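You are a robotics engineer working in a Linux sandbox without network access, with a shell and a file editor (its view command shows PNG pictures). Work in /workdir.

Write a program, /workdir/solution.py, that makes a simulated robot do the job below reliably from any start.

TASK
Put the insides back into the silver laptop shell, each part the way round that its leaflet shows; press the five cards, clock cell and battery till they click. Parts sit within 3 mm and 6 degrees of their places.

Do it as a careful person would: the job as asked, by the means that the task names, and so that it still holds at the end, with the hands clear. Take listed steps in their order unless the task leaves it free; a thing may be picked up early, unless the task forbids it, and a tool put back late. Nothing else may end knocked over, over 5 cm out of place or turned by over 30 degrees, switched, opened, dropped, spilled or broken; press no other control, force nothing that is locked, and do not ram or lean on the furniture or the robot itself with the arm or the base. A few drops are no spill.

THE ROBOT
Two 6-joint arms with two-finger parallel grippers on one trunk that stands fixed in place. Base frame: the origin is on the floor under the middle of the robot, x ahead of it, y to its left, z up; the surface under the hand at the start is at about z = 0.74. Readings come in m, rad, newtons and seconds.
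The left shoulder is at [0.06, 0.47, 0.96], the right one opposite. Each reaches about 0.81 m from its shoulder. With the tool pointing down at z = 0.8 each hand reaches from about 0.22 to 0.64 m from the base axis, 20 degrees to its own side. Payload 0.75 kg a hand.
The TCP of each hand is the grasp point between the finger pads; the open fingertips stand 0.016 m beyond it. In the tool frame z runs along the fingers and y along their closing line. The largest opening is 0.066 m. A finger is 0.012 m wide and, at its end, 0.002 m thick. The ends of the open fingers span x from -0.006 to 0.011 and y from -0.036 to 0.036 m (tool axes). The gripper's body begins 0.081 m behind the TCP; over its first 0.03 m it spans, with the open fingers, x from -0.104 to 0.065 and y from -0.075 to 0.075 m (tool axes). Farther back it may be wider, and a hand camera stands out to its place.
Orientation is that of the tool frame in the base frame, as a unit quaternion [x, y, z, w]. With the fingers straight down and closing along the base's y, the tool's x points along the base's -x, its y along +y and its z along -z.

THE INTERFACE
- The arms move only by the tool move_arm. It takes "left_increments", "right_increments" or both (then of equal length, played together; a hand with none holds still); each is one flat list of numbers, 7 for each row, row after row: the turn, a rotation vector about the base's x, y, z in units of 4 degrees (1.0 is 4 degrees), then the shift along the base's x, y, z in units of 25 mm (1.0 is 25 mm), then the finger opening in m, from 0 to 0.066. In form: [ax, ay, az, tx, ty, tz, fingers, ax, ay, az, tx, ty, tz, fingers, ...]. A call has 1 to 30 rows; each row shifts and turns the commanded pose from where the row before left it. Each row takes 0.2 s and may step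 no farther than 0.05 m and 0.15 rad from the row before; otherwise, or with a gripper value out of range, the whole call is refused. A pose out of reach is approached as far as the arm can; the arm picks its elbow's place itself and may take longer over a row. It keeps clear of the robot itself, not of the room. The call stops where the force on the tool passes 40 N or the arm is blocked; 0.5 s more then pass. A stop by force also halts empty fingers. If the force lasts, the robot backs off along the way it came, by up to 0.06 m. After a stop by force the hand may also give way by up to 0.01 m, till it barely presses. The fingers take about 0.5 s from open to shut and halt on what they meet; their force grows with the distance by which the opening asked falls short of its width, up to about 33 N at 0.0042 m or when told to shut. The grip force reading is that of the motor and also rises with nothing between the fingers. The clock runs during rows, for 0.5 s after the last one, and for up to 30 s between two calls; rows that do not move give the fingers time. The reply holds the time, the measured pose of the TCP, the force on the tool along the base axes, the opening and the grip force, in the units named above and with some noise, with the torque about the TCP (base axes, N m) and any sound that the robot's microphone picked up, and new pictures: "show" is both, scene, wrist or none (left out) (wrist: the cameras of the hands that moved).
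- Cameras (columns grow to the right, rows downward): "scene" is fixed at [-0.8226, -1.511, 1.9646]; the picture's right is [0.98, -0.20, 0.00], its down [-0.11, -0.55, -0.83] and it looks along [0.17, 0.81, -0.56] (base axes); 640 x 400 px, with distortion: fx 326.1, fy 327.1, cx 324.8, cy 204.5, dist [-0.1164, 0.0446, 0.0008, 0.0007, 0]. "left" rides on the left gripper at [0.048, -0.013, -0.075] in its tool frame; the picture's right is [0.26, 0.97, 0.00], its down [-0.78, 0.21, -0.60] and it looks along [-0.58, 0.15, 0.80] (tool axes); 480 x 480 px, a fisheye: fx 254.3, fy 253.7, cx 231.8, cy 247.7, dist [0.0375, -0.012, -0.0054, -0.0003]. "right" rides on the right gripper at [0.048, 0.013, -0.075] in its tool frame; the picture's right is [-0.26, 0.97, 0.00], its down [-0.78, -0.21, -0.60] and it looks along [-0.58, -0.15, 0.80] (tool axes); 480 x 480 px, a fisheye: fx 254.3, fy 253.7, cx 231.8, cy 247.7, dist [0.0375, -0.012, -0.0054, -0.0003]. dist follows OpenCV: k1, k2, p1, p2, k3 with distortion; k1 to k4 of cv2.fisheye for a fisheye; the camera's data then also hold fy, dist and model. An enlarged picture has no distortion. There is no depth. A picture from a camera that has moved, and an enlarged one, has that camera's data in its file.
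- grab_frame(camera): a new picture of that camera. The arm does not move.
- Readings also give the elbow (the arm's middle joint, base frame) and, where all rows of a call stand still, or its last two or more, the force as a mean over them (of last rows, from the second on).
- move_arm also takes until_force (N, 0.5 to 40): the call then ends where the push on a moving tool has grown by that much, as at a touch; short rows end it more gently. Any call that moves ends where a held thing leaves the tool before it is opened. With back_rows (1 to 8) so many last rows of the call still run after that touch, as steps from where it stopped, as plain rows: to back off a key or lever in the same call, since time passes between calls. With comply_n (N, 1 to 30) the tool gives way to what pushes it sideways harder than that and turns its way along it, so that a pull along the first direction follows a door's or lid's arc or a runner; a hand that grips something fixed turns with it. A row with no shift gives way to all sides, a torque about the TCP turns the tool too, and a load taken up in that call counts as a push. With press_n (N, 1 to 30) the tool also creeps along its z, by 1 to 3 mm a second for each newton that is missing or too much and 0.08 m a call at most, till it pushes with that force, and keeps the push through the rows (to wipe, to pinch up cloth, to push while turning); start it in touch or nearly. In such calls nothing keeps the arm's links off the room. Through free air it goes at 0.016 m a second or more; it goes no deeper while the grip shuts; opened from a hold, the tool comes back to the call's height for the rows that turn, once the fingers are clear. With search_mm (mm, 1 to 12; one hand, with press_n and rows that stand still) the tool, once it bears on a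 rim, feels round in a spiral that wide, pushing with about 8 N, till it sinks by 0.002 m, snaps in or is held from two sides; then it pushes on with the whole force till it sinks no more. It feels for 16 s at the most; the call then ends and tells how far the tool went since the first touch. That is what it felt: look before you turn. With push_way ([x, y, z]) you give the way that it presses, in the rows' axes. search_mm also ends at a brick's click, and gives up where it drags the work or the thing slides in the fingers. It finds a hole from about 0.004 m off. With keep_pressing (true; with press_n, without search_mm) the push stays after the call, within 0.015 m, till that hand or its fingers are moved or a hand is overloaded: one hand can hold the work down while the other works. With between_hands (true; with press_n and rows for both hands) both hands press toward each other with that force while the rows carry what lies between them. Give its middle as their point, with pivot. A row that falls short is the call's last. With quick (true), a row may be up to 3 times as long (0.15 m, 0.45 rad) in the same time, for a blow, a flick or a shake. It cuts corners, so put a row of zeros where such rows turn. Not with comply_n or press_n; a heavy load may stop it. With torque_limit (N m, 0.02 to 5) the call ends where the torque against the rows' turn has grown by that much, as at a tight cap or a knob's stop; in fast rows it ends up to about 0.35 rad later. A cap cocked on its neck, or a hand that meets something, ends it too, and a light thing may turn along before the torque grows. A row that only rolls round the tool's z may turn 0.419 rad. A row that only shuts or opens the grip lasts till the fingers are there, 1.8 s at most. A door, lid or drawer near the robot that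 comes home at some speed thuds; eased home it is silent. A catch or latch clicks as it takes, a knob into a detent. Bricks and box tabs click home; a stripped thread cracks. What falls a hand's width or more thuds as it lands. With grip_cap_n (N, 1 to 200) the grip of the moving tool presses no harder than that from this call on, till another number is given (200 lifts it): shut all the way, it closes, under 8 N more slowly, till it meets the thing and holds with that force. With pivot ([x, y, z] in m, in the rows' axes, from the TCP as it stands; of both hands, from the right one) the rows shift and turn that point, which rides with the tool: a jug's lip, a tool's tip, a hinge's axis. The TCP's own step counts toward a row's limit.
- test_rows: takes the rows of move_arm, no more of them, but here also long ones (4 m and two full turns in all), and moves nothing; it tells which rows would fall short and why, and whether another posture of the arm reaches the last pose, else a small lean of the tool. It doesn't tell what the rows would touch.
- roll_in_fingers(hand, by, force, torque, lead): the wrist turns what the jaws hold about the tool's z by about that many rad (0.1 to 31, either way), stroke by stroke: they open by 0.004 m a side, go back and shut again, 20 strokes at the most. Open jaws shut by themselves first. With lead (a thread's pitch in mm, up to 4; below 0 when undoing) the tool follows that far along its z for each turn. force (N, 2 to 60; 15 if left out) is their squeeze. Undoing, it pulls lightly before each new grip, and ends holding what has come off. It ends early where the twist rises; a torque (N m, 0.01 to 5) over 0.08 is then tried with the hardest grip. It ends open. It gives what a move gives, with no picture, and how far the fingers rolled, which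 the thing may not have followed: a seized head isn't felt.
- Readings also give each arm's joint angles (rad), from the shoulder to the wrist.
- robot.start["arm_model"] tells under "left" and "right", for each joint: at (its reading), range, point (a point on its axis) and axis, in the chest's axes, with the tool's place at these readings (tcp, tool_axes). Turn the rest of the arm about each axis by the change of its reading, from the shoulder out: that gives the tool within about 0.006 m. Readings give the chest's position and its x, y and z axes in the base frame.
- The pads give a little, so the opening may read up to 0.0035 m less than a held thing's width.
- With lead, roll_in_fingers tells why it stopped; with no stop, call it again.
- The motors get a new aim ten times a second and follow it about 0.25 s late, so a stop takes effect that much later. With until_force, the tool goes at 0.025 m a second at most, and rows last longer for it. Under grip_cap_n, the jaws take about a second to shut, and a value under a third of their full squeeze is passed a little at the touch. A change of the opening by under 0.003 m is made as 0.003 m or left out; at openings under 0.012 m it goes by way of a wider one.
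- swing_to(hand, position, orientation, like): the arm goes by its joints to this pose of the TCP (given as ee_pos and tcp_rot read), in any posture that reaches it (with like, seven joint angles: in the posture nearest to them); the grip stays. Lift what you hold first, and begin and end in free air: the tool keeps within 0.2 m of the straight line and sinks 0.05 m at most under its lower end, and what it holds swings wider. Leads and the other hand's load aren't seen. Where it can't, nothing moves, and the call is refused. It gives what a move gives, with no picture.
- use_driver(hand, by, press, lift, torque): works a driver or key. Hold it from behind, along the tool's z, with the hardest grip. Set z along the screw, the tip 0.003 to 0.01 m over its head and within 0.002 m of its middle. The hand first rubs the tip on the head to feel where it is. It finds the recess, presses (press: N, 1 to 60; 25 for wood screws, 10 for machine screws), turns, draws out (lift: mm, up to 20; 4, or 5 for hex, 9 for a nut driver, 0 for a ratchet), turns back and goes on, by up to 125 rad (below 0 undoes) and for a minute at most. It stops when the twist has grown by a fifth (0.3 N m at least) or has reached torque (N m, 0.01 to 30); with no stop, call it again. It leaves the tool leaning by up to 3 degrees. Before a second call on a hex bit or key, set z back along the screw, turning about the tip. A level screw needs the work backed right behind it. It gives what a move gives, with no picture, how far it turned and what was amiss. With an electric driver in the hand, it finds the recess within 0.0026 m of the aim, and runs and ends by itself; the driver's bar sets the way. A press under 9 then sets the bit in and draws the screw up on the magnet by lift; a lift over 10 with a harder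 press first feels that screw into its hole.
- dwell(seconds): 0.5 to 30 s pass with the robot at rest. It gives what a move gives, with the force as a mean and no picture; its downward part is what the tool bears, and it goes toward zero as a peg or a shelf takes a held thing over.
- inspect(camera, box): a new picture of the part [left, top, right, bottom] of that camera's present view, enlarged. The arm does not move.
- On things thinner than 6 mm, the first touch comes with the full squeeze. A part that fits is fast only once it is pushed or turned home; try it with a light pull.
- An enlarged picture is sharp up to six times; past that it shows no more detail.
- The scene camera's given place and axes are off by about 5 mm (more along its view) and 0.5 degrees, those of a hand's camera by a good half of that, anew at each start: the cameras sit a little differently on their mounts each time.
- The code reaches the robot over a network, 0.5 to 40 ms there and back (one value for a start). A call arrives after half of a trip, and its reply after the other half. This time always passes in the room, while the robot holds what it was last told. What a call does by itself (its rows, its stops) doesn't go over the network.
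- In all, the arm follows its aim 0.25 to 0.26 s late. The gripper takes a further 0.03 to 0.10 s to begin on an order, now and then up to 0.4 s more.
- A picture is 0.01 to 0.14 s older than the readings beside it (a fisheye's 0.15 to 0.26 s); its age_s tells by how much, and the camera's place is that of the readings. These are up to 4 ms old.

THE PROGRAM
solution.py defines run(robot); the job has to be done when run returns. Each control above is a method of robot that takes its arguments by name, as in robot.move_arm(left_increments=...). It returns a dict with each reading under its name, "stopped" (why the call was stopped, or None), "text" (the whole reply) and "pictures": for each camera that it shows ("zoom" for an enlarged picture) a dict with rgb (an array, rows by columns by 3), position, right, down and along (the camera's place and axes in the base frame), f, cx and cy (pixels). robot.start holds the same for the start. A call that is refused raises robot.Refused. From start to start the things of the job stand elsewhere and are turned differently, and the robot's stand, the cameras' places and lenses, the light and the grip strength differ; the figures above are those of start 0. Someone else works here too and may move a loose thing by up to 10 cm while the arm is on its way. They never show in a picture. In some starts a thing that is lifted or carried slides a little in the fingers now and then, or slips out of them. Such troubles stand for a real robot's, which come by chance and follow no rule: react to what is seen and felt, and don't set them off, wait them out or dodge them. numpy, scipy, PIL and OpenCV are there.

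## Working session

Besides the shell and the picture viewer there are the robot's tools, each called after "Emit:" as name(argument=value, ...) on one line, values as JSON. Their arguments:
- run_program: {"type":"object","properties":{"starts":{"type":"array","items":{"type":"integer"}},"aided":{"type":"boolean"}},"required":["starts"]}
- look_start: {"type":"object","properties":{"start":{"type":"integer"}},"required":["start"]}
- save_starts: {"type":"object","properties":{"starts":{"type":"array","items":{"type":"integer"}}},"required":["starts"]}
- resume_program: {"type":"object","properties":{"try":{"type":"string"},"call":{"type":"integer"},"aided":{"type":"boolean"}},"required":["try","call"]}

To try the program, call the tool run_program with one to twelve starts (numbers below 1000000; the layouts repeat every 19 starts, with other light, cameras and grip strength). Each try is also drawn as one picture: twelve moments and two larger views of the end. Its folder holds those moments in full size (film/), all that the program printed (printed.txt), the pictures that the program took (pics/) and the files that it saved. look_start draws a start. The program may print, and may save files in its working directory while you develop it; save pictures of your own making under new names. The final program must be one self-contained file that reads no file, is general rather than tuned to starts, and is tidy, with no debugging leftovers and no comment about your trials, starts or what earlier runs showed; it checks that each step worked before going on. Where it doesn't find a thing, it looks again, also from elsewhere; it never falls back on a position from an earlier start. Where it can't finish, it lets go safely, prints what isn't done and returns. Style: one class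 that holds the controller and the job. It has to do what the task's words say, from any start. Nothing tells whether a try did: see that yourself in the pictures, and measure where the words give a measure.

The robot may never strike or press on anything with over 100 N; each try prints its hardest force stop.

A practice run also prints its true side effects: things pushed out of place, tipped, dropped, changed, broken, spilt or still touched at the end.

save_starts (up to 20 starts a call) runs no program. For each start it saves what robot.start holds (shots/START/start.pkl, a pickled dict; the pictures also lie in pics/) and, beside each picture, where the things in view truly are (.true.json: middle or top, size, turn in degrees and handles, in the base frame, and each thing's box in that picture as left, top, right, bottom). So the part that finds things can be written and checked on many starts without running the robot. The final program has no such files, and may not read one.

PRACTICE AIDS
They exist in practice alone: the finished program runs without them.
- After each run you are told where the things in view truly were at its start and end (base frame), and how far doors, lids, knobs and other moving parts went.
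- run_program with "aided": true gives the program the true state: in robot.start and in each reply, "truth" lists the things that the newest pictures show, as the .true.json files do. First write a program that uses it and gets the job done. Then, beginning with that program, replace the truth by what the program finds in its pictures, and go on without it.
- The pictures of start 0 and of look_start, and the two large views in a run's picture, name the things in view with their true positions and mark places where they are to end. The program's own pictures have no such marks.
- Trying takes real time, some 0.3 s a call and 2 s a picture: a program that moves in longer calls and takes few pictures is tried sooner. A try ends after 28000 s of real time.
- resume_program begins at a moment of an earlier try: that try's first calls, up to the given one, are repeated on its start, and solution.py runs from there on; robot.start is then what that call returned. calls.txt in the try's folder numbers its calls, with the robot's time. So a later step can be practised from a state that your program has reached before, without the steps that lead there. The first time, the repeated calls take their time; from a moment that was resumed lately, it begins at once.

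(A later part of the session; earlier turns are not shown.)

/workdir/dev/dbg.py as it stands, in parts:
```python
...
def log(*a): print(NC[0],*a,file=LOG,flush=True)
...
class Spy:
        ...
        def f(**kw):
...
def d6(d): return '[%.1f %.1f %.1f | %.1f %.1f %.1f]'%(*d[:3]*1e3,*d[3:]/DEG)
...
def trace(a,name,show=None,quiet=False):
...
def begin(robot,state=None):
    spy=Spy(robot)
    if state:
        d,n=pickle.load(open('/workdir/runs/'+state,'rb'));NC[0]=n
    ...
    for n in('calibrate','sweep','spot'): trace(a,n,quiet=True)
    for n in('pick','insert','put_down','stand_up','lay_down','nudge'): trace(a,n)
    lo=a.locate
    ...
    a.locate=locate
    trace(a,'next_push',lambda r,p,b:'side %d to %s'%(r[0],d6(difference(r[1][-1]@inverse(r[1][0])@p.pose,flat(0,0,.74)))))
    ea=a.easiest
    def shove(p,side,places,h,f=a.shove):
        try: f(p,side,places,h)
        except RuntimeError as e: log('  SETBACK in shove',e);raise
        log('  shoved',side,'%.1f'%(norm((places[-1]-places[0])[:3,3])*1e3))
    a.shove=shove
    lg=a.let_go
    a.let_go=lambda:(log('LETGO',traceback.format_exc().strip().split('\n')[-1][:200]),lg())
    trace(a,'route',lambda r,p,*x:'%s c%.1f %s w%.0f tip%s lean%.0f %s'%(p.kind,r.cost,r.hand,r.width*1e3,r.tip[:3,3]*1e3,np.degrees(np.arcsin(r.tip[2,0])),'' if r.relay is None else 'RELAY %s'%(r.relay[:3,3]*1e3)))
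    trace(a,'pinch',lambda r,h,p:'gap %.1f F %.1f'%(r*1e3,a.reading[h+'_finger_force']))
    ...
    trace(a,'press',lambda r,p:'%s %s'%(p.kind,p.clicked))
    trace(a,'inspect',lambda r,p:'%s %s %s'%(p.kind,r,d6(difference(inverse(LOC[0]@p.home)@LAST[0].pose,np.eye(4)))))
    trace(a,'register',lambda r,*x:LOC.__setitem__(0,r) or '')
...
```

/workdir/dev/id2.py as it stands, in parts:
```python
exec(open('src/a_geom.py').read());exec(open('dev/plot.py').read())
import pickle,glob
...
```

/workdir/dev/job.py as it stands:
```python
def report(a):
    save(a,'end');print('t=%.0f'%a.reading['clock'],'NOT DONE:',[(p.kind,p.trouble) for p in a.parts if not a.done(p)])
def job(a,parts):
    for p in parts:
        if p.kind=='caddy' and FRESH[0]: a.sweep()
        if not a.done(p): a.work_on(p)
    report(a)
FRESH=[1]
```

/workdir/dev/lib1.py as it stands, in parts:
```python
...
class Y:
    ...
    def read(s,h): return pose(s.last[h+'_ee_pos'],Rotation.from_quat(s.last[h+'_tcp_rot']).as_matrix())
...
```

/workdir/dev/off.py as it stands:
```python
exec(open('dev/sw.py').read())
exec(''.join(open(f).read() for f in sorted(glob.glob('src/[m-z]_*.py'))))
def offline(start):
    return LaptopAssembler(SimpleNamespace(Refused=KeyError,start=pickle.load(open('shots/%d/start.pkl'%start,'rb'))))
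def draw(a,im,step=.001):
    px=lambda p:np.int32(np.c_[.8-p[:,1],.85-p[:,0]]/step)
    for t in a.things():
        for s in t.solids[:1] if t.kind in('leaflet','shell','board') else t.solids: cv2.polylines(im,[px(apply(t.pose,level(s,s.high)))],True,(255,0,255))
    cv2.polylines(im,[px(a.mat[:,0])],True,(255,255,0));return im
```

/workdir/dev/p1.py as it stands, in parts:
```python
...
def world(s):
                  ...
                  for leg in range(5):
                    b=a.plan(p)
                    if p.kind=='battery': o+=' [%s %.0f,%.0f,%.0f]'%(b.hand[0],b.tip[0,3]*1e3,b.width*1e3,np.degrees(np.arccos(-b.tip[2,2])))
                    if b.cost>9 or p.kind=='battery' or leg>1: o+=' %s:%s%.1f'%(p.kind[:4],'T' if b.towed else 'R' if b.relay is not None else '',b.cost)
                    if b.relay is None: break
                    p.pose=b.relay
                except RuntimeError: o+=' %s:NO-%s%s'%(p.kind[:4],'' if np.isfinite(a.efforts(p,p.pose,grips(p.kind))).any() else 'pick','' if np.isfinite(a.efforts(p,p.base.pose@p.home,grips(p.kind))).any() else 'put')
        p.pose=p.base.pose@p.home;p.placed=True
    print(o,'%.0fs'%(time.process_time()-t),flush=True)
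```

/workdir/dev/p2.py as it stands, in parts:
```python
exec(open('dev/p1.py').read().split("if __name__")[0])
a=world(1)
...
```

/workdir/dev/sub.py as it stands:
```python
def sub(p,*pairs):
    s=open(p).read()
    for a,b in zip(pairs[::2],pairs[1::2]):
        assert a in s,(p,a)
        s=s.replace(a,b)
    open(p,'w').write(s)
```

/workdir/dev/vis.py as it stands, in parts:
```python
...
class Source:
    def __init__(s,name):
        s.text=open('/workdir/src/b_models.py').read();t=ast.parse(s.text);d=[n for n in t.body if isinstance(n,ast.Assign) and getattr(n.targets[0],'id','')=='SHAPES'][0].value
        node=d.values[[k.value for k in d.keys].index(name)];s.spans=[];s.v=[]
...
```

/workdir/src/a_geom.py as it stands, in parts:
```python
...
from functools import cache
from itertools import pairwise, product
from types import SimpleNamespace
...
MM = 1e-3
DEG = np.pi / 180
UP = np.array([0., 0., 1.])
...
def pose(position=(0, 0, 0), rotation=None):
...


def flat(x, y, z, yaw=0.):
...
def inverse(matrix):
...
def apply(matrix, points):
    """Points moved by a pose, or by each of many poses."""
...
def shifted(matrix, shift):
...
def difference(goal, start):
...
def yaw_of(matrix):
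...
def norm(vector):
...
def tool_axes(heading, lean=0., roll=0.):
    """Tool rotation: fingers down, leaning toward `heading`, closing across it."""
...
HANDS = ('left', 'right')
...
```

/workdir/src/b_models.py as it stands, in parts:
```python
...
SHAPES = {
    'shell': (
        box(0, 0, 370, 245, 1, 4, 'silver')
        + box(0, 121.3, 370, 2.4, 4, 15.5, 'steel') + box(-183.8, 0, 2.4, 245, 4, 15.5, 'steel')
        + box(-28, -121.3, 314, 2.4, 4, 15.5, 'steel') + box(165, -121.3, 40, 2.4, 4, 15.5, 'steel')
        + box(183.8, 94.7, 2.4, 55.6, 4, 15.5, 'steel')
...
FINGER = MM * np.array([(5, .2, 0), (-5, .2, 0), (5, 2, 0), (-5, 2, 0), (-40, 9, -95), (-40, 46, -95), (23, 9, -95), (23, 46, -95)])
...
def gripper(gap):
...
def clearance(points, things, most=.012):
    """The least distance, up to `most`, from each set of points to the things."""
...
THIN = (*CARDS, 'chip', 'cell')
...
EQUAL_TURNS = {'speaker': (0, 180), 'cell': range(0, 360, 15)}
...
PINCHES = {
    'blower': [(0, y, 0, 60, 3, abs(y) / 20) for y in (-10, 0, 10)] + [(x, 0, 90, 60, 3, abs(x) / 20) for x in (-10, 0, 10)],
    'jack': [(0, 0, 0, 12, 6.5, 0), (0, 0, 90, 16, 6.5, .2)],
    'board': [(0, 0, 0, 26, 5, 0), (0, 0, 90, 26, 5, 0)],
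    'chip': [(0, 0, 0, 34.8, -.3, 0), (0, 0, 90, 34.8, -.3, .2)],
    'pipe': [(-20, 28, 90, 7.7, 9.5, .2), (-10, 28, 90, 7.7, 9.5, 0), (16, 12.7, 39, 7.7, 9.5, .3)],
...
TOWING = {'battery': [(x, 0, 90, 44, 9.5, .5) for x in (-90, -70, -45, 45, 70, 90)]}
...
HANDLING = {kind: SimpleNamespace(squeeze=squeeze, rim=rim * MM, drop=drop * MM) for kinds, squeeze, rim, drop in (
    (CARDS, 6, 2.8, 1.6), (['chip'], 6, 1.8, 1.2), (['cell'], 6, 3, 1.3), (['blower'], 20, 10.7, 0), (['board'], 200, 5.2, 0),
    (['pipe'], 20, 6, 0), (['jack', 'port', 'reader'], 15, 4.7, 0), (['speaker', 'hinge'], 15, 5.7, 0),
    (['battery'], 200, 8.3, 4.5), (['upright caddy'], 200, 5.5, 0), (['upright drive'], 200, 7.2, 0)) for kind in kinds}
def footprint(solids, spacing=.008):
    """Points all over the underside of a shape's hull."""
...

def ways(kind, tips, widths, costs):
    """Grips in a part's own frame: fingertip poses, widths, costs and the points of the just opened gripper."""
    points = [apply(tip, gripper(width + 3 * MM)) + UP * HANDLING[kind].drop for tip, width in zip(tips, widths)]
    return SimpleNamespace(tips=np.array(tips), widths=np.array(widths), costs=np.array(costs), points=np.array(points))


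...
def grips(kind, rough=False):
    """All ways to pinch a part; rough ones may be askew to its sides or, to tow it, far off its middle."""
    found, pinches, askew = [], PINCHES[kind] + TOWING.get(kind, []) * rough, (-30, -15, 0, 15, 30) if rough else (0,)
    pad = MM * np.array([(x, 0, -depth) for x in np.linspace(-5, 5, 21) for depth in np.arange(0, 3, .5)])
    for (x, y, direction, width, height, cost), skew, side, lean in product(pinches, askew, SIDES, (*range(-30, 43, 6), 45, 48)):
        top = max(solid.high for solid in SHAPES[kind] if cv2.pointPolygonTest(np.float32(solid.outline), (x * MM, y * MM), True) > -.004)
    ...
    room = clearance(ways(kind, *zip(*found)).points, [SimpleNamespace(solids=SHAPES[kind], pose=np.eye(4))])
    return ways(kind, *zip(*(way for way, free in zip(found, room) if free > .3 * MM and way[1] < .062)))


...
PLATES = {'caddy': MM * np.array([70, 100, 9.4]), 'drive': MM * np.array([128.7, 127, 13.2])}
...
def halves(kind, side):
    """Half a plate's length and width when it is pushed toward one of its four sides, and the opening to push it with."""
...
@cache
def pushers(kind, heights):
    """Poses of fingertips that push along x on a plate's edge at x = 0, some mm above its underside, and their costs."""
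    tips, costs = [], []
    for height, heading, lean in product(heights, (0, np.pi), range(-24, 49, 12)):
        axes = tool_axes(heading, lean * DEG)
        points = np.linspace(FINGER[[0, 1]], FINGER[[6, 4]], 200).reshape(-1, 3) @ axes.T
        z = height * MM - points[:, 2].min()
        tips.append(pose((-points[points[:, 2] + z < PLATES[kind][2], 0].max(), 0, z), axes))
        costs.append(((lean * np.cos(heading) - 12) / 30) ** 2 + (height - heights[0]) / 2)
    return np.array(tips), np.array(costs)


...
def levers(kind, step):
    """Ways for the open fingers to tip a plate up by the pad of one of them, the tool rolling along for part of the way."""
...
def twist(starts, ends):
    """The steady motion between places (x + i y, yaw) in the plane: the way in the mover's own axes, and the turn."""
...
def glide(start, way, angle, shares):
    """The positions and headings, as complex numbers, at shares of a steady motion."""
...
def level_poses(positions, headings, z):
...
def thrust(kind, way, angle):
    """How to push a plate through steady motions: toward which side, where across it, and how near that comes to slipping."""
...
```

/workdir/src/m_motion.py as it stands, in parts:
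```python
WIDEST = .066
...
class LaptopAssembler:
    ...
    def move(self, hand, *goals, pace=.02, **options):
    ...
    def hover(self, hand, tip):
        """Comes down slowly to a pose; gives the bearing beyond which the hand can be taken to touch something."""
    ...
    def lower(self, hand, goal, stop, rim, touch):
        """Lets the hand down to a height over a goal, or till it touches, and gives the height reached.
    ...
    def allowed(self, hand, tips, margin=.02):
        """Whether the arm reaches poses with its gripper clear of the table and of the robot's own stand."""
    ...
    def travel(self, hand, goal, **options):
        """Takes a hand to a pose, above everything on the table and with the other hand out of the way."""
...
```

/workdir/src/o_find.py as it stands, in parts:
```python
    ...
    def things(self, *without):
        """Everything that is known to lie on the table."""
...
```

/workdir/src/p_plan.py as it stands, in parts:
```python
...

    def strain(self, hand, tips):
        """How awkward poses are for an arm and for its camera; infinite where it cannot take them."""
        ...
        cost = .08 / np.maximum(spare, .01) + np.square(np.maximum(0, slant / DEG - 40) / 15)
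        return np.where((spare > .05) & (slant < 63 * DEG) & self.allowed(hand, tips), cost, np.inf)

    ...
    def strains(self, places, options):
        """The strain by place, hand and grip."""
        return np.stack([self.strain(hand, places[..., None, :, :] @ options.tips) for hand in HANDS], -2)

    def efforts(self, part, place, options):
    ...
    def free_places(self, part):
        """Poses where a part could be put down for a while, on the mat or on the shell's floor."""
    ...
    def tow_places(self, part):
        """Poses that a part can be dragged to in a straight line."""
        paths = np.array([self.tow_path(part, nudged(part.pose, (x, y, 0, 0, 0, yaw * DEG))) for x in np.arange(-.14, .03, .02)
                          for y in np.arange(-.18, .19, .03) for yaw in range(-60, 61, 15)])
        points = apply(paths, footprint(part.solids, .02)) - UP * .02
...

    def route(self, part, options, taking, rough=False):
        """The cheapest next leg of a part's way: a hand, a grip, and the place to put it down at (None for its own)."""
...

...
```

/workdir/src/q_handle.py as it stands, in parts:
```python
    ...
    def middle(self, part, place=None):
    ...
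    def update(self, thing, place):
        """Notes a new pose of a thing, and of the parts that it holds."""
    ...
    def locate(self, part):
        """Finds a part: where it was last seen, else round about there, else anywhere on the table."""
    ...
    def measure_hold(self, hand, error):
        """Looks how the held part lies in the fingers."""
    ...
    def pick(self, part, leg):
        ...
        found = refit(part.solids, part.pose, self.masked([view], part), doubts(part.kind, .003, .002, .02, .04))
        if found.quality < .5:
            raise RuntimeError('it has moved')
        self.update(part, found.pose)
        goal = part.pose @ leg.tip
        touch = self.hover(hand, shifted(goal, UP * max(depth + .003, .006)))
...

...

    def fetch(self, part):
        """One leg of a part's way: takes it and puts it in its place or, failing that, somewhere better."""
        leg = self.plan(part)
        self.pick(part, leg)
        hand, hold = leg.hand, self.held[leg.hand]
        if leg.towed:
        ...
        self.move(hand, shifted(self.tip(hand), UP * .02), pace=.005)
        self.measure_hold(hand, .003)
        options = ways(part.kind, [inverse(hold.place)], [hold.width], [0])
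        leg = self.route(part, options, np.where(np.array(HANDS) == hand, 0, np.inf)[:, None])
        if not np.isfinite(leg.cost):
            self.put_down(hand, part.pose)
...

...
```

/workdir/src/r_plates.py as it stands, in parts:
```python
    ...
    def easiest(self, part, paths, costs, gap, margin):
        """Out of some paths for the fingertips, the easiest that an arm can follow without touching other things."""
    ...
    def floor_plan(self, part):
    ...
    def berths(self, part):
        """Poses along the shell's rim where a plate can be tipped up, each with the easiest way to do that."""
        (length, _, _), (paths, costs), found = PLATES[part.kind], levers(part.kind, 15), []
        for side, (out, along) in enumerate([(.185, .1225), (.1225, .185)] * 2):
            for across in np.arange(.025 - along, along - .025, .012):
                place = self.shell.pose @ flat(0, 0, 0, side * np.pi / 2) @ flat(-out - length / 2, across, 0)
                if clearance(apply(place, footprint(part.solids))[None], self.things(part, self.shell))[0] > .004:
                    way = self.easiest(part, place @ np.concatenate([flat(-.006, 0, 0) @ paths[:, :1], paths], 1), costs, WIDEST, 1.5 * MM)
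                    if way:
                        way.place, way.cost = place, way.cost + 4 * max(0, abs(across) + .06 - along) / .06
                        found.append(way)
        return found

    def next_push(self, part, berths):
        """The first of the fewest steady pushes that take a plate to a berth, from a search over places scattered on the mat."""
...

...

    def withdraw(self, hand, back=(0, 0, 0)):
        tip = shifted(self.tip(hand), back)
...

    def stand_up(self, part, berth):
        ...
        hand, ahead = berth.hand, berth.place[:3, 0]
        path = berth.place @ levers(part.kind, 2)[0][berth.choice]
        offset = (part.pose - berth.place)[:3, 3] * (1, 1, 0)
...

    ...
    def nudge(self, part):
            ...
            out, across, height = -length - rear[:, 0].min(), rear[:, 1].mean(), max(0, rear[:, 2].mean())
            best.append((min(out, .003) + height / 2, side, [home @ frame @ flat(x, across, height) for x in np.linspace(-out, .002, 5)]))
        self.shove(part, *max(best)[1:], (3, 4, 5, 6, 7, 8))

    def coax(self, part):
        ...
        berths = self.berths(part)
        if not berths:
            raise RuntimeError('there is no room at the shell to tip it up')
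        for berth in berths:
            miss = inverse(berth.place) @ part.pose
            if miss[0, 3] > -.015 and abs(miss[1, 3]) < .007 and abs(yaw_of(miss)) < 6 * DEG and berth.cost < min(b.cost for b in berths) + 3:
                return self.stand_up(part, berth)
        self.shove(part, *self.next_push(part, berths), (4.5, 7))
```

```bash
cd /workdir; cat > /tmp/e1.py <<'E'
exec(open('dev/sub.py').read())
sub('src/b_models.py',
'''def ways(kind, tips, widths, costs):
    """Grips in a part's own frame: fingertip poses, widths, costs and the points of the just opened gripper."""
    points = [apply(tip, gripper(width + 3 * MM)) + UP * HANDLING[kind].drop for tip, width in zip(tips, widths)]
    return SimpleNamespace(tips=np.array(tips), widths=np.array(widths), costs=np.array(costs), points=np.array(points))
''',
'''def ways(kind, tips, widths, costs, rough=False):
    """Grips in a part's own frame: fingertip poses, widths, costs and the points of the just opened gripper."""
    points = [apply(tip, gripper(width + 3 * MM)) + UP * HANDLING[kind].drop for tip, width in zip(tips, widths)]
    return SimpleNamespace(tips=np.array(tips), widths=np.array(widths), costs=np.array(costs), points=np.array(points),
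                           rough=np.full(len(tips), rough))
''',
'''"""All ways to pinch a part; rough ones may be askew to its sides or, to tow it, far off its middle."""''',
'''"""All ways to pinch a part. Rough ones may be askew to its sides, too flat for the camera or, to tow it, far off its middle."""''',
"(*range(-30, 43, 6), 45, 48)):","range(-36, 55 if rough else 37, 6)):",
"if free > .3 * MM and way[1] < .062)))","if free > .3 * MM and way[1] < .062)), rough)")
s=open('src/p_plan.py').read()
s=s.replace('''    def strain(self, hand, tips):''','''    def strain(self, hand, tips, blind=False):''')
s=s.replace("(spare > .05) & (slant < 63 * DEG) &","(spare > .05) & (blind | (slant < 63 * DEG)) &")
s=s.replace("@ options.tips) for hand in HANDS], -2)","@ options.tips, options.rough) for hand in HANDS], -2)")
s=s.replace("np.arange(-.18, .19, .03)","np.arange(-.24, .25, .03)")
s=s[:s.index("    def route(")]+'''    def route(self, part, options, taking, away=None):
        """The cheapest next leg of a part's way: a hand, a grip, and the place to put it down at (None for its own).
        With `away` it is only to be put aside, far from that point."""
        rough, homes = options.rough[0], [part.home @ flat(0, 0, 0, yaw * DEG) for yaw in EQUAL_TURNS.get(part.kind, [0])]
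        aside, towed, detour = rough or away is not None, rough and part.kind in TOWING, 6 if part.kind in THIN else 3
        costs = taking + np.array([self.efforts(part, part.base.pose @ home, options) for home in homes]) + (np.inf if aside else 0)
        turned, hand, grip = np.unravel_index(costs.argmin(), costs.shape)
        best = SimpleNamespace(cost=costs.min(), hand=HANDS[hand], grip=grip, relay=None, home=homes[turned])
        places = [] if best.cost < detour + 2 else self.tow_places(part) if towed else self.free_places(part)
        if away is not None:
            places = places[(norm(places[:, :3, 3] - away) > .27) & (places[:, 2, 3] < self.table + .002)]
        if len(places):
            later = grips(part.kind)
            giving = np.min([self.efforts(part, part.base.pose @ home, later) for home in homes], 0)
            giving = np.minimum(giving, 8 if aside and np.isfinite(giving).any() else np.inf) + later.costs
            hopes = np.concatenate([(self.strains(some, options) + taking).min((1, 2)) + (self.strains(some, later) + giving).min((1, 2))
                                    for some in np.array_split(places, len(places) // 40 + 1)])
            for count, index in enumerate(np.argsort(hopes)[:300]):
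                if hopes[index] + detour >= best.cost or count > 20 and best.relay is not None:
                    break
                place = places[index]
                costs = taking + self.efforts(part, shifted(place, UP * 1.5 * MM * (part.kind in THIN)), options)
                cost = costs.min() + (self.efforts(part, place, later) + giving).min() + detour
                if cost < best.cost:
                    hand, grip = np.unravel_index(costs.argmin(), costs.shape)
                    best = SimpleNamespace(cost=cost, hand=HANDS[hand], grip=grip, relay=place)
        best.tip, best.width, best.rough, best.towed = options.tips[best.grip], options.widths[best.grip], rough, towed
        return best

    def plan(self, part, away=None):
        """How to take a part and where to, if at all. One that cannot be pinched well is first brought nearer with a rough grip."""
        for rough in (False, True):
            options = grips(part.kind, rough)
            taking = self.efforts(part, part.pose, options) + options.costs
            keep = np.flatnonzero(np.isfinite(taking).any(0))
            if len(keep):
                options = SimpleNamespace(**{key: values[keep] for key, values in vars(options).items()})
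                leg = self.route(part, options, taking[:, keep], away)
                if np.isfinite(leg.cost):
                    return leg
'''
open('src/p_plan.py','w').write(s)
sub('src/q_handle.py',
'''        if found.quality < .5:
            raise RuntimeError('it has moved')
        self.update(part, found.pose)
''','''        if found.quality > .5:
            self.update(part, found.pose)
        elif not leg.rough:
            raise RuntimeError('it has moved')
''',
'''    def fetch(self, part):
        """One leg of a part's way: takes it and puts it in its place or, failing that, somewhere better."""
        leg = self.plan(part)
        self.pick(part, leg)
''','''    def make_room(self, part):
        """Puts aside the loose part that lies nearest to one that is hemmed in."""
        point = part.pose[:3, 3]
        others = [other for other in self.parts if other is not part and not other.placed and other.kind in SHAPES.keys() & PINCHES
                  and other.pose is not None and norm(other.pose[:3, 3] - point) < .24]
        if not others:
            raise RuntimeError('there is no way to bring it to its place')
        other = min(others, key=lambda other: norm(other.pose[:3, 3] - point))
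        self.locate(other)
        self.fetch(other, point)

    def fetch(self, part, away=None):
        """One leg of a part's way: takes it and puts it in its place or, failing that, somewhere better."""
        leg = self.plan(part, away)
        if not leg:
            if away is not None:
                raise RuntimeError('the %s is in its way' % part.kind)
            return self.make_room(part)
        self.pick(part, leg)
'''.replace("SHAPES.keys() & PINCHES","PINCHES"),
'''        self.measure_hold(hand, .003)
        options = ways(part.kind, [inverse(hold.place)], [hold.width], [0])
        leg = self.route(part, options, np.where(np.array(HANDS) == hand, 0, np.inf)[:, None])
''','''        if not leg.rough:
            self.measure_hold(hand, .003)
            options = ways(part.kind, [inverse(hold.place)], [hold.width], [0])
            leg = self.route(part, options, np.where(np.array(HANDS) == hand, 0, np.inf)[:, None], away)
''')
sub('dev/p1.py',"b=a.plan(p)\n","""b=a.plan(p)
                    if not b:
                        ot=[q for q in a.parts if q is not p and not q.placed and q.kind in PINCHES and q.pose is not None and norm((q.pose-p.pose)[:3,3])<.24]
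                        if not ot: raise RuntimeError
                        q=min(ot,key=lambda q:norm((q.pose-p.pose)[:3,3]));b=a.plan(q,p.pose[:3,3])
                        if not b: raise RuntimeError
                        q.pose=b.relay;o+=' ASIDE-%s'%q.kind;continue
""","'T' if b.towed else","'T' if b.towed else 'Q' if b.rough else")
E
python3 /tmp/e1.py; (python3 dev/p1.py 0 > /tmp/p0.txt 2>&1 &) ; python3 dev/p1.py 1; sleep 15; cat /tmp/p0.txt
```

```text
 1 (0.46  0.09) ASIDE-hinge [l -89,59,36] batt:T9.5 [l 1,44,24] batt:1.4 hing:Q14.9 41s
 3 (0.36  0.00) [l 1,44,36] batt:1.8 10s
 5 (0.42 -0.00) [r 89,49,36] batt:T8.4 [r -1,44,36] batt:1.8 16s
 7 (0.39  0.04) [l 89,44,30] batt:T6.3 [l 0,44,6] batt:1.6 hing? 9s
 9 (0.42  0.04) [l -89,49,30] batt:T7.3 [l 1,44,24] batt:1.1 32s
11 (0.39  0.14) spea:R10.9 [l 1,44,24] batt:1.2 37s
13 (0.36  0.09) [l -89,49,30] batt:T7.4 [l 0,44,18] batt:1.0 17s
15 (0.38  0.09) chip? memo? memo? cell? mode? radi? stor? [l 0,44,18] batt:1.4 7s
17 (0.35  0.05) [r 89,44,24] batt:T5.7 [r -1,44,30] batt:1.3 12s
 0 (0.41  0.03) [l -19,44,36] batt:R6.7 [l -0,44,6] batt:0.6 35s
 2 (0.38 -0.01) spea:R10.1 [l 89,44,36] batt:T7.0 [r 0,44,18] batt:1.2 32s
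 4 (0.37  0.05) jack? [l 9,44,36] batt:R6.0 [l 0,44,12] batt:0.8 24s
 6 (0.43 -0.06) [r 89,49,36] batt:T8.6 [r -1,44,36] batt:2.0 20s
 8 (0.35 -0.02) [l -9,44,36] batt:2.6 hing? 21s
10 (0.32  0.05) [l 1,44,24] batt:1.1 15s
12 (0.36  0.14) [l -9,44,30] batt:2.8 40s
```

```bash
cd /workdir; cat > /tmp/e2.py <<'E'
exec(open('dev/sub.py').read())
s=open('src/r_plates.py').read()
i=s.index("    def next_push(");j=s.index("    def withdraw(")
s=s[:i]+'''    def pushing(self, part, side, places, heights):
        """The easiest way, if any, to push a plate toward a side with both fingertips through poses that are turned to that side."""
        (length, _, gap), (tips, costs) = halves(part.kind, side), pushers(part.kind, heights)
        rears = np.array([places[0] @ flat(-.005, 0, 0), *places]) @ flat(-length, 0, 0)
        way = self.easiest(part, rears @ tips[:, None], costs, gap, .6 * MM)
        if way:
            way.places = places
        return way

    def next_push(self, part, berths):
        """The first of the fewest steady pushes that take a plate to a berth, from a search over places scattered on the mat."""
        room, inland = self.floor_plan(part)
        outline = np.concatenate([np.linspace(a, b, 8, endpoint=False) for a, b in pairwise(
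            np.array([(1, 1), (-1, 1), (-1, -1), (1, -1), (1, 1)]) * PLATES[part.kind][:2] / 2 @ (1, 1j))])
        known = np.array([(complex(*place[:2, 3]), yaw_of(place)) for place in (part.pose, *(berth.place for berth in berths))])
        random = np.random.default_rng(0).random((3, 90000))
        nodes = np.c_[.15 + .55 * random[0] + 1.4j * (random[1] - .5), 2 * np.pi * random[2]]
        edge = .3 * PLATES[part.kind][0]
        nodes = nodes[(room(nodes[:, :1] + np.exp(1j * nodes[:, 1:]) * outline).min(1) > .007) & (inland(nodes[:, 0]) > edge)]
        detour = np.abs(nodes[:, 0] - known[0, 0]) + np.abs(nodes[:, :1] - known[1:, 0]).min(1)
        nodes = np.vstack([known, nodes[np.argsort(detour * random[0, :len(nodes)] ** .3)[:2000]]])
        ends = np.array([berth.cost / 3 for berth in berths])
        remaining = np.r_[0, ends, 1 + (3 * np.abs(nodes[len(known):, :1] - known[1:, 0]) + ends).min(1)]

        tips, places = pushers(part.kind, (4.5,))[0], level_poses(nodes[:, 0], np.exp(1j * nodes[:, 1]), self.table)[:, None]
        able = np.array([np.hstack([self.allowed(hand, places @ flat(0, 0, 0, side * np.pi / 2) @ flat(-halves(part.kind, side)[0], 0, 0) @ tips)
                                    for hand in HANDS]) for side in range(4)])
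        queue, firsts, waiting = [(0, 0, 0, 0)], [None] * len(nodes), np.ones(len(nodes), bool)
        while queue:
            _, cost, here, before = heappop(queue)
            if not waiting[here]:
                continue
            way, angle = twist(nodes[before], nodes[here])
            side, across, _ = thrust(part.kind, way, angle)
            positions, headings = glide(nodes[before], way, angle, np.linspace(0, 1, int(abs(way) / .012) + 2))
            push = here and self.pushing(part, side, level_poses(positions, headings * 1j ** side, self.table) @ flat(0, across, 0), (4.5, 7))
            if push is None:
                continue
            firsts[here], waiting[here] = firsts[before] or push, False
            if 0 < here < len(known):
                return firsts[here]
            way, angle = twist(nodes[here], nodes)
            side, across, slip = thrust(part.kind, way, angle)
            totals = cost + 1 + 3 * np.abs(way) + .5 * slip ** 2
            near = np.flatnonzero((slip < 1) & (np.abs(way) < .2) & waiting)
            near = near[(able[side[near], here] & able[side[near], near]).any(1)]
            positions, headings = glide(nodes[here], way[near], angle[near], np.linspace(0, 1, 11))
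            rooms = room(positions[..., None] + headings[..., None] * outline).min(2)
            free = ((rooms >= np.minimum(np.linspace(rooms[:, 0], rooms[:, -1], 11).T - .002, .005)).all(1) & (rooms[:, 1:-2] > 0).all(1)
                    & (inland(positions) >= np.minimum(inland(positions[:, :1]), .9 * edge)).all(1))
            for index in near[free]:
                heappush(queue, (totals[index] + remaining[index], totals[index], index, here))

    def shove(self, part, way):
        hand, first, places = way.hand, way.path[0], way.places
        self.travel(hand, shifted(first, UP * .025), opening=way.gap, grip_cap_n=200)
        touch = self.hover(hand, shifted(first, UP * .012))
        if self.lower(hand, first, 0, -1, touch) > 3 * MM:
            self.withdraw(hand)
            raise RuntimeError('the fingers met something beside it')
        self.move(hand, *way.path[1:], pace=.007, push=.7 * places[len(places) // 2, :3, 0], free=False)
        self.withdraw(hand, -.004 * places[-1, :3, 0])
        self.update(part, places[-1] @ inverse(places[0]) @ part.pose)

'''+s[j:]
open('src/r_plates.py','w').write(s)
sub('src/r_plates.py',
'''[home @ frame @ flat(x, across, height) for x in np.linspace(-out, .002, 5)]))
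        self.shove(part, *max(best)[1:], (3, 4, 5, 6, 7, 8))
''','''home @ frame @ [flat(x, across, height) for x in np.linspace(-out, .002, 5)]))
        way = self.pushing(part, *max(best)[1:], (3, 4, 5, 6, 7, 8))
        if not way:
            raise RuntimeError('the fingers have no room to push it home')
        self.shove(part, way)
''',
'''        if not berths:
            raise RuntimeError('there is no room at the shell to tip it up')
''','',
'''        self.shove(part, *self.next_push(part, berths), (4.5, 7))
''','''        way = berths and self.next_push(part, berths)
        return self.shove(part, way) if way else self.make_room(part)
''')
sub('src/a_geom.py',"from itertools","from heapq import heappop, heappush\nfrom itertools")
s=open('dev/pl1.py').read()
i=s.index("            def shove(");j=s.index("            a.shove=shove")
s=s[:i]+'''            def shove(p,way):
                p.pose=way.places[-1]@inverse(way.places[0])@p.pose;seq.append(p.pose)
            def mr(p): raise RuntimeError('no way')
            a.make_room=mr
'''+s[j:]
open('dev/pl1.py','w').write(s)
sub('dev/dbg.py',
"""    trace(a,'next_push',lambda r,p,b:'side %d to %s'%(r[0],d6(difference(r[1][-1]@inverse(r[1][0])@p.pose,flat(0,0,.74)))))
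    ea=a.easiest
    def shove(p,side,places,h,f=a.shove):
        try: f(p,side,places,h)
        except RuntimeError as e: log('  SETBACK in shove',e);raise
        log('  shoved',side,'%.1f'%(norm((places[-1]-places[0])[:3,3])*1e3))
    a.shove=shove
""","""    trace(a,'shove',lambda r,p,w:'%s %.1f to %s'%(w.hand,norm((w.places[-1]-w.places[0])[:3,3])*1e3,d6(difference(p.pose,flat(0,0,.74)))))
    trace(a,'make_room')
""",
"""d6(difference(inverse(LOC[0]@p.home)@LAST[0].pose,np.eye(4)))""","""d6(difference(LAST[0].pose,np.eye(4)))+d6(difference(inverse(p.base.pose@p.home)@p.pose,np.eye(4)))""",
"""'' if r.relay is None else 'RELAY %s'%(r.relay[:3,3]*1e3)""","""'' if r.relay is None else 'RELAY %s %s'%(d6(difference(r.relay,flat(0,0,.74))),'TOW' if r.towed else 'ROUGH' if r.rough else '')""")
E
python3 /tmp/e2.py; (python3 dev/pl1.py 0 1 2 3 4 5 6 7 8 9 > /tmp/p0.txt 2>&1 &) ; timeout 500 python3 dev/pl1.py 10 11 12 13 14 16 17 18; sleep 30; cat /tmp/p0.txt
```

```text
10 | caddy berths 27 min 0.3 pushes 2 | drive berths 18 min 0.3 FAIL@0 no way 8s
11 | caddy berths 15 min 0.3 pushes 2 | drive berths 16 min 0.3 pushes 3 8s
12 | caddy berths 30 min 0.3 pushes 2 | drive berths 19 min 0.3 pushes 1 6s
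13 | caddy berths 17 min 0.3 pushes 2 | drive berths 18 min 0.2 pushes 1 6s
14 | caddy berths 28 min 0.2 pushes 2 | drive berths 13 min 0.4 FAIL@0 no way 10s
16 | caddy berths 18 min 0.3 pushes 2 | drive berths 16 min 0.3 pushes 1 11s
17 | caddy berths 17 min 0.3 pushes 2 | drive berths 19 min 0.2 pushes 2 13s
18 | caddy berths 39 min 0.3 pushes 2 | drive berths 16 min 0.3 pushes 1 8s
 0 | caddy berths 16 min 0.2 pushes 2 | drive berths 23 min 0.3 pushes 1 5s
 1 | caddy berths 44 min 0.2 pushes 2 | drive berths 13 min 0.3 pushes 10 29s
 2 | caddy berths 24 min 0.3 pushes 2 | drive berths 22 min 0.3 pushes 2 11s
 3 | caddy berths 22 min 0.2 pushes 2 | drive berths 19 min 0.3 pushes 1 9s
 4 | caddy berths 15 min 0.4 pushes 2 | drive berths 18 min 0.3 pushes 2 12s
 5 | caddy berths 19 min 0.2 pushes 2 | drive berths 16 min 0.3 pushes 3 32s
18 (0.44 -0.01) [l -88,59,48] batt:T22.4 [l -9,44,36] batt:2.9 22s
```

```bash
cd /workdir; sleep 60; cat /tmp/p0.txt | tr -d '\0'; python3 dev/pl1.py 1 10 14 5
```

```text
 0 | caddy berths 16 min 0.2 pushes 2 | drive berths 23 min 0.3 pushes 1 5s
 1 | caddy berths 44 min 0.2 pushes 2 | drive berths 13 min 0.3 pushes 10 29s
 2 | caddy berths 24 min 0.3 pushes 2 | drive berths 22 min 0.3 pushes 2 11s
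 3 | caddy berths 22 min 0.2 pushes 2 | drive berths 19 min 0.3 pushes 1 9s
 4 | caddy berths 15 min 0.4 pushes 2 | drive berths 18 min 0.3 pushes 2 12s
 5 | caddy berths 19 min 0.2 pushes 2 | drive berths 16 min 0.3 pushes 3 32s
 6 | caddy berths 33 min 0.3 pushes 2 | drive berths 17 min 0.3 pushes 1 8s
 7 | caddy berths 22 min 0.3 pushes 2 | drive berths 16 min 0.3 pushes 3 26s
 8 | drive berths 19 min 0.3 pushes 1 2s
 9 | caddy berths 18 min 0.3 pushes 2 | drive berths 25 min 0.3 pushes 1 10s
 1 | caddy berths 44 min 0.2 pushes 2 | drive berths 13 min 0.3 pushes 10 32s
10 | caddy berths 27 min 0.3 pushes 2 | drive berths 18 min 0.3 FAIL@0 no way 8s
14 | caddy berths 28 min 0.2 pushes 2 | drive berths 13 min 0.4 FAIL@0 no way 9s
 5 | caddy berths 19 min 0.2 pushes 2 | drive berths 16 min 0.3 pushes 3 34s
```

View /tmp/a.png

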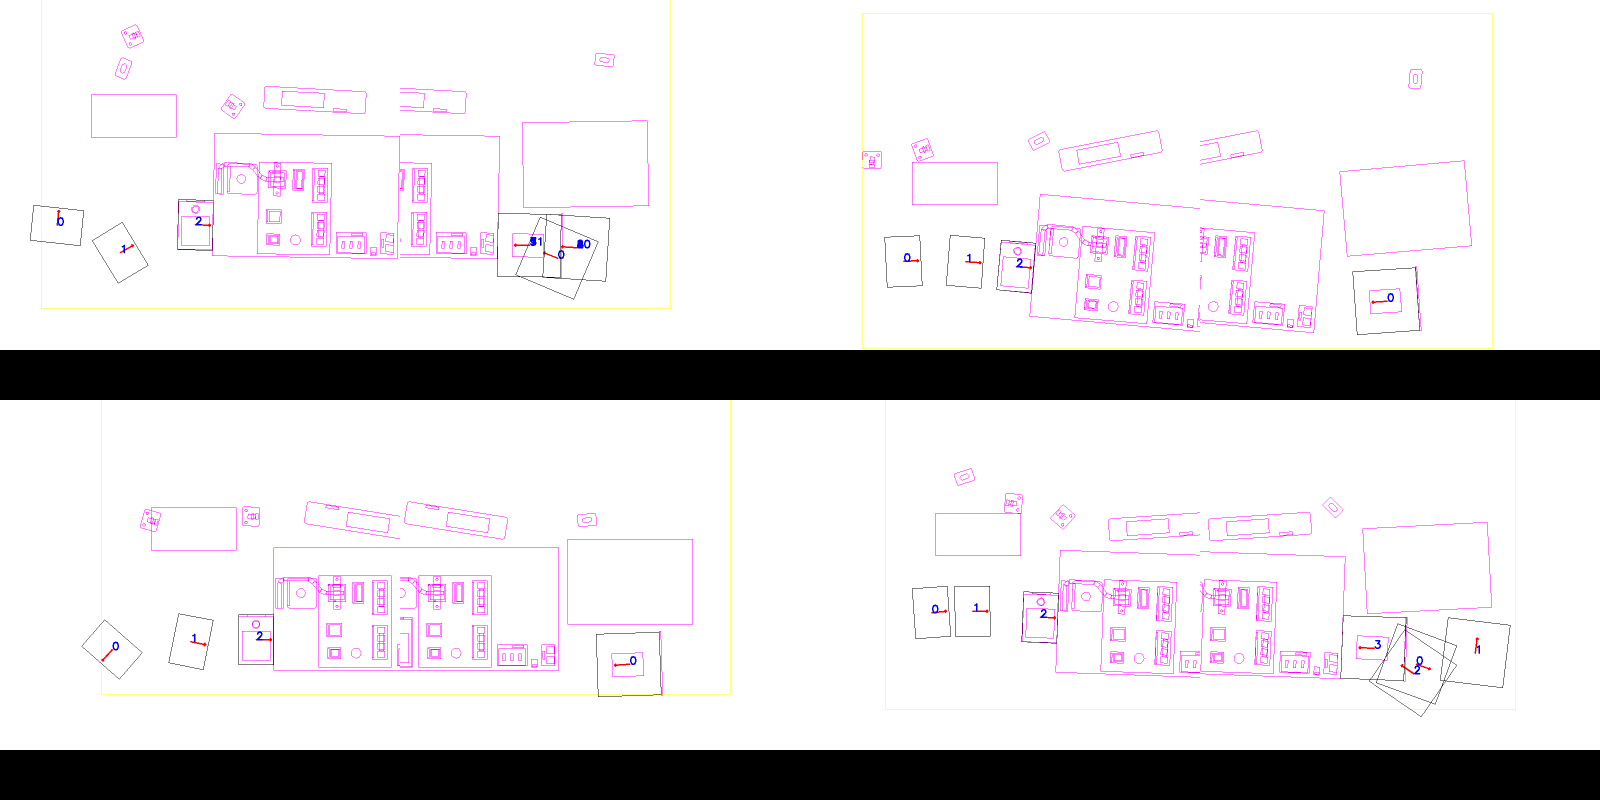

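```bash
cd /workdir; cat > /tmp/e3.py <<'E'
exec(open('dev/sub.py').read())
sub('src/r_plates.py',
'''        (length, _, _), (paths, costs), found = PLATES[part.kind], levers(part.kind, 15), []
        for side, (out, along) in enumerate([(.185, .1225), (.1225, .185)] * 2):
            for across in np.arange(.025 - along, along - .025, .012):
                place = self.shell.pose @ flat(0, 0, 0, side * np.pi / 2) @ flat(-out - length / 2, across, 0)
                if clearance(apply(place, footprint(part.solids))[None], self.things(part, self.shell))[0] > .004:
                    way = self.easiest(part, place @ np.concatenate([flat(-.006, 0, 0) @ paths[:, :1], paths], 1), costs, WIDEST, 1.5 * MM)
                    if way:
                        way.place, way.cost = place, way.cost + 4 * max(0, abs(across) + .06 - along) / .06
                        found.append(way)
''','''        (length, _, _), (paths, costs), found = PLATES[part.kind], levers(part.kind, 15), []
        paths = np.concatenate([flat(-.006, 0, 0) @ paths[:, :1], paths], 1)
        for side, (out, along) in enumerate([(.185, .1225), (.1225, .185)] * 2):
            for across in np.arange(.004 - along, along - .004, .012):
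                place, grip = (self.shell.pose @ flat(0, 0, 0, side * np.pi / 2) @ flat(-out - length / 2, y, 0)
                               for y in (across, np.clip(across, .028 - along, along - .028)))
                if clearance(apply(place, footprint(part.solids))[None], self.things(part, self.shell))[0] > .004:
                    way = self.easiest(part, grip @ paths, costs, WIDEST, 1.5 * MM)
                    if way:
                        way.place, way.grip, way.cost = place, grip, way.cost + 4 * max(0, abs(across) + .06 - along) / .06
                        found.append(way)
''',
"path = berth.place @ levers(part.kind, 2)","path = berth.grip @ levers(part.kind, 2)",
" and abs(yaw_of(miss)) < 6 * DEG and berth.cost < min(b.cost for b in berths) + 3:"," and abs(yaw_of(miss)) < 6 * DEG:")
E
python3 /tmp/e3.py; python3 dev/pl1.py 1 10 14; cat > dev/full1.py <<'E'
def run(robot):
    a=begin(robot);a.run();report(a)
E
cat >> dev/dbg.py <<'E'
E
python3 - <<'E'
exec(open('/workdir/dev/sub.py').read())
import os;os.chdir('/workdir')
sub('dev/dbg.py',"for n in('pick','insert','put_down','stand_up','lay_down','nudge'): trace(a,n)","for n in('pick','insert','put_down','stand_up','lay_down','nudge','review','follow_shell'): trace(a,n)")
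E
bash dev/mk.sh dev/dbg.py dev/job.py dev/full1.py
```

```text
 1 | caddy berths 49 min 0.2 pushes 2 | drive berths 16 min 0.3 pushes 1 9s
10 | caddy berths 29 min 0.3 pushes 2 | drive berths 21 min 0.3 FAIL@0 no way 9s
14 | caddy berths 33 min 0.2 pushes 2 | drive berths 15 min 0.4 pushes 1 10s
1850 solution.py
```

```bash
cd /workdir; cat > dev/p4.py <<'E'
exec(open('dev/p1.py').read().split("if __name__")[0])
a=world(10);x,y=a.shell.pose[:2,3];a.mat[:,0,0]=np.maximum(a.mat[:,0,0],x-.17);a.clutter[0].solids[0].high=.0135
for p in a.parts:
    if p.kind=='drive': break
    p.pose=p.base.pose@p.home;p.placed=True
p.pose=p.pose@flat(0,0,0,np.pi);print(p.pose[:2,3],np.degrees(yaw_of(p.pose)))
B=a.berths(p)
for b in B:
    s=np.array([complex(*p.pose[:2,3]),yaw_of(p.pose)]);e=np.array([complex(*b.place[:2,3]),yaw_of(b.place)])
    way,angle=twist(s,e);side,across,slip=thrust('drive',way,angle)
    pos,he=glide(s,way,angle,np.linspace(0,1,8))
    print(b.place[:2,3].round(3),round(b.cost,1),b.hand,way.round(3),round(np.degrees(angle)),side,across.round(3),slip.round(2),bool(a.pushing(p,side,level_poses(pos,he*1j**side,a.table)@flat(0,across,0),(4.5,7))))
E
python3 dev/p4.py; grep -il drive runs/*start10/log.txt
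```

```text
[ 0.25 -0.27] 93.99999999999999
[0.23 0.3 ] 4.1 left (0.039-0.866j) 171 3 -0.02 0.38 False
[0.24 0.3 ] 3.3 left (0.022-0.865j) 171 3 -0.019 0.35 False
[0.25 0.3 ] 2.5 left (0.004-0.863j) 171 3 -0.017 0.33 False
[0.26 0.3 ] 1.7 left (-0.014-0.862j) 171 3 -0.016 0.3 False
[0.28 0.3 ] 0.9 left (-0.032-0.86j) 171 3 -0.015 0.28 False
[0.29 0.3 ] 0.4 left (-0.05-0.859j) 171 3 -0.013 0.25 False
[0.3 0.3] 0.3 left (-0.068-0.858j) 171 3 -0.012 0.23 False
[0.31 0.3 ] 0.3 left (-0.086-0.856j) 171 3 -0.011 0.2 False
[0.32 0.3 ] 0.3 left (-0.104-0.855j) 171 3 -0.009 0.24 False
[0.33 0.29] 0.3 left (-0.122-0.853j) 171 3 -0.008 0.29 False
[0.35 0.29] 0.3 left (-0.14-0.852j) 171 3 -0.007 0.33 False
[0.36 0.29] 0.3 left (-0.158-0.85j) 171 3 -0.005 0.37 False
[0.37 0.29] 0.3 left (-0.175-0.849j) 171 3 -0.004 0.41 False
[0.38 0.29] 0.3 left (-0.193-0.848j) 171 3 -0.003 0.46 False
[0.39 0.29] 0.3 left (-0.211-0.846j) 171 3 -0.001 0.5 False
[0.41 0.29] 0.3 left (-0.229-0.845j) 171 3 -0.0 0.54 False
[0.42 0.29] 1.1 left (-0.247-0.843j) 171 3 0.001 0.59 False
[0.43 0.29] 1.9 left (-0.265-0.842j) 171 3 0.003 0.63 False
[0.44 0.29] 2.7 left (-0.283-0.841j) 171 3 0.004 0.67 False
[0.45 0.28] 3.5 left (-0.301-0.839j) 171 3 0.005 0.72 False
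[ 0.26 -0.2 ] 0.4 right (0.075-0.015j) -9 0 0.023 0.45 False
[ 0.25 -0.2 ] 0.5 right (0.076-0.003j) -9 0 0.013 0.25 False
[ 0.24 -0.2 ] 0.5 right (0.077+0.009j) -9 0 0.003 0.23 False
[ 0.23 -0.2 ] 1.3 right (0.078+0.021j) -9 0 -0.007 0.53 False
[ 0.22 -0.2 ] 2.5 right (0.079+0.033j) -9 0 -0.017 0.83 False
[ 0.2  -0.19] 3.3 right (0.08+0.045j) -9 0 -0.024 1.12 False
[ 0.19 -0.19] 4.1 right (0.081+0.057j) -9 0 -0.024 1.4 False
[ 0.5  -0.09] 5.5 right (-0.048-0.336j) 81 3 -0.012 0.28 False
[ 0.5 -0.1] 5.8 right (-0.056-0.326j) 81 3 -0.01 0.34 False
```

```bash
cd /workdir; cat > /tmp/e4.py <<'E'
exec(open('dev/sub.py').read())
sub('src/b_models.py',
'''def pushers(kind, heights):
    """Poses of fingertips that push along x on a plate's edge at x = 0, some mm above its underside, and their costs."""
    tips, costs = [], []
    for height, heading, lean in product(heights, (0, np.pi), range(-24, 49, 12)):
        axes = tool_axes(heading, lean * DEG)
        points = np.linspace(FINGER[[0, 1]], FINGER[[6, 4]], 200).reshape(-1, 3) @ axes.T
        z = height * MM - points[:, 2].min()
        tips.append(pose((-points[points[:, 2] + z < PLATES[kind][2], 0].max(), 0, z), axes))
        costs.append(((lean * np.cos(heading) - 12) / 30) ** 2 + (height - heights[0]) / 2)
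''','''def pushers(kind, heights, shut):
    """Poses of fingertips that push along x on a plate's edge at x = 0, some mm above its underside, and their costs.
    Open fingers push side by side, shut ones with the back of one of them."""
    tips, costs, ridges = [], [], np.linspace(FINGER[[2, 3]], FINGER[[7, 5]], 200).reshape(-1, 3)
    for height, heading, lean in product(heights, np.radians((90, -90) if shut else (0, 180)), range(-24, 49, 12)):
        axes = tool_axes(heading, lean * DEG)
        points = np.vstack([ridges, ridges * (1, -1, 1)]) @ axes.T
        z = height * MM - points[:, 2].min()
        points = points[points[:, 2] + z < PLATES[kind][2]]
        tips.append(pose((-points[:, 0].max(), -points[:, 1].mean(), z), axes))
        costs.append(((lean - 12 * np.cos(heading)) / 30) ** 2 + (height - heights[0]) / 2)
''')
sub('src/r_plates.py',
'''        """The easiest way, if any, to push a plate toward a side with both fingertips through poses that are turned to that side."""
        (length, _, gap), (tips, costs) = halves(part.kind, side), pushers(part.kind, heights)
        rears = np.array([places[0] @ flat(-.005, 0, 0), *places]) @ flat(-length, 0, 0)
        way = self.easiest(part, rears @ tips[:, None], costs, gap, .6 * MM)
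        if way:
            way.places = places
        return way
''','''        """The easiest way, if any, to push a plate toward a side, through poses that are turned to that side."""
        length, _, gap = halves(part.kind, side)
        rears = np.array([places[0] @ flat(-.005, 0, 0), *places]) @ flat(-length, 0, 0)
        for shut in (False, True)[:1 + (norm(rears[-1, :3, 3] - rears[0, :3, 3]) < .09)]:
            tips, costs = pushers(part.kind, heights, shut)
            way = self.easiest(part, rears @ tips[:, None], costs, 0 if shut else gap, .6 * MM)
            if way:
                way.places = places
                return way
''',
'''        tips, places = pushers(part.kind, (4.5,))[0], level_poses(nodes[:, 0], np.exp(1j * nodes[:, 1]), self.table)[:, None]
''','''        tips = np.concatenate([pushers(part.kind, (4.5,), shut)[0] for shut in (False, True)])
        places = level_poses(nodes[:, 0], np.exp(1j * nodes[:, 1]), self.table)[:, None]
''')
E
python3 /tmp/e4.py; (python3 dev/pl1.py 5 7 > /tmp/p0.txt 2>&1 &) ; python3 dev/pl1.py 10 11 17; sleep 25; cat /tmp/p0.txt; bash dev/mk.sh dev/dbg.py dev/job.py dev/full1.py
```

```text
10 | caddy berths 29 min 0.3 pushes 2 | drive berths 21 min 0.3 pushes 1 9s
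11 | caddy berths 17 min 0.3 pushes 2 | drive berths 19 min 0.3 pushes 1 7s
17 | caddy berths 18 min 0.3 pushes 2 | drive berths 22 min 0.2 pushes 2 14s
 5 | caddy berths 21 min 0.3 pushes 2 | drive berths 19 min 0.3 pushes 3 34s
1855 solution.py
```

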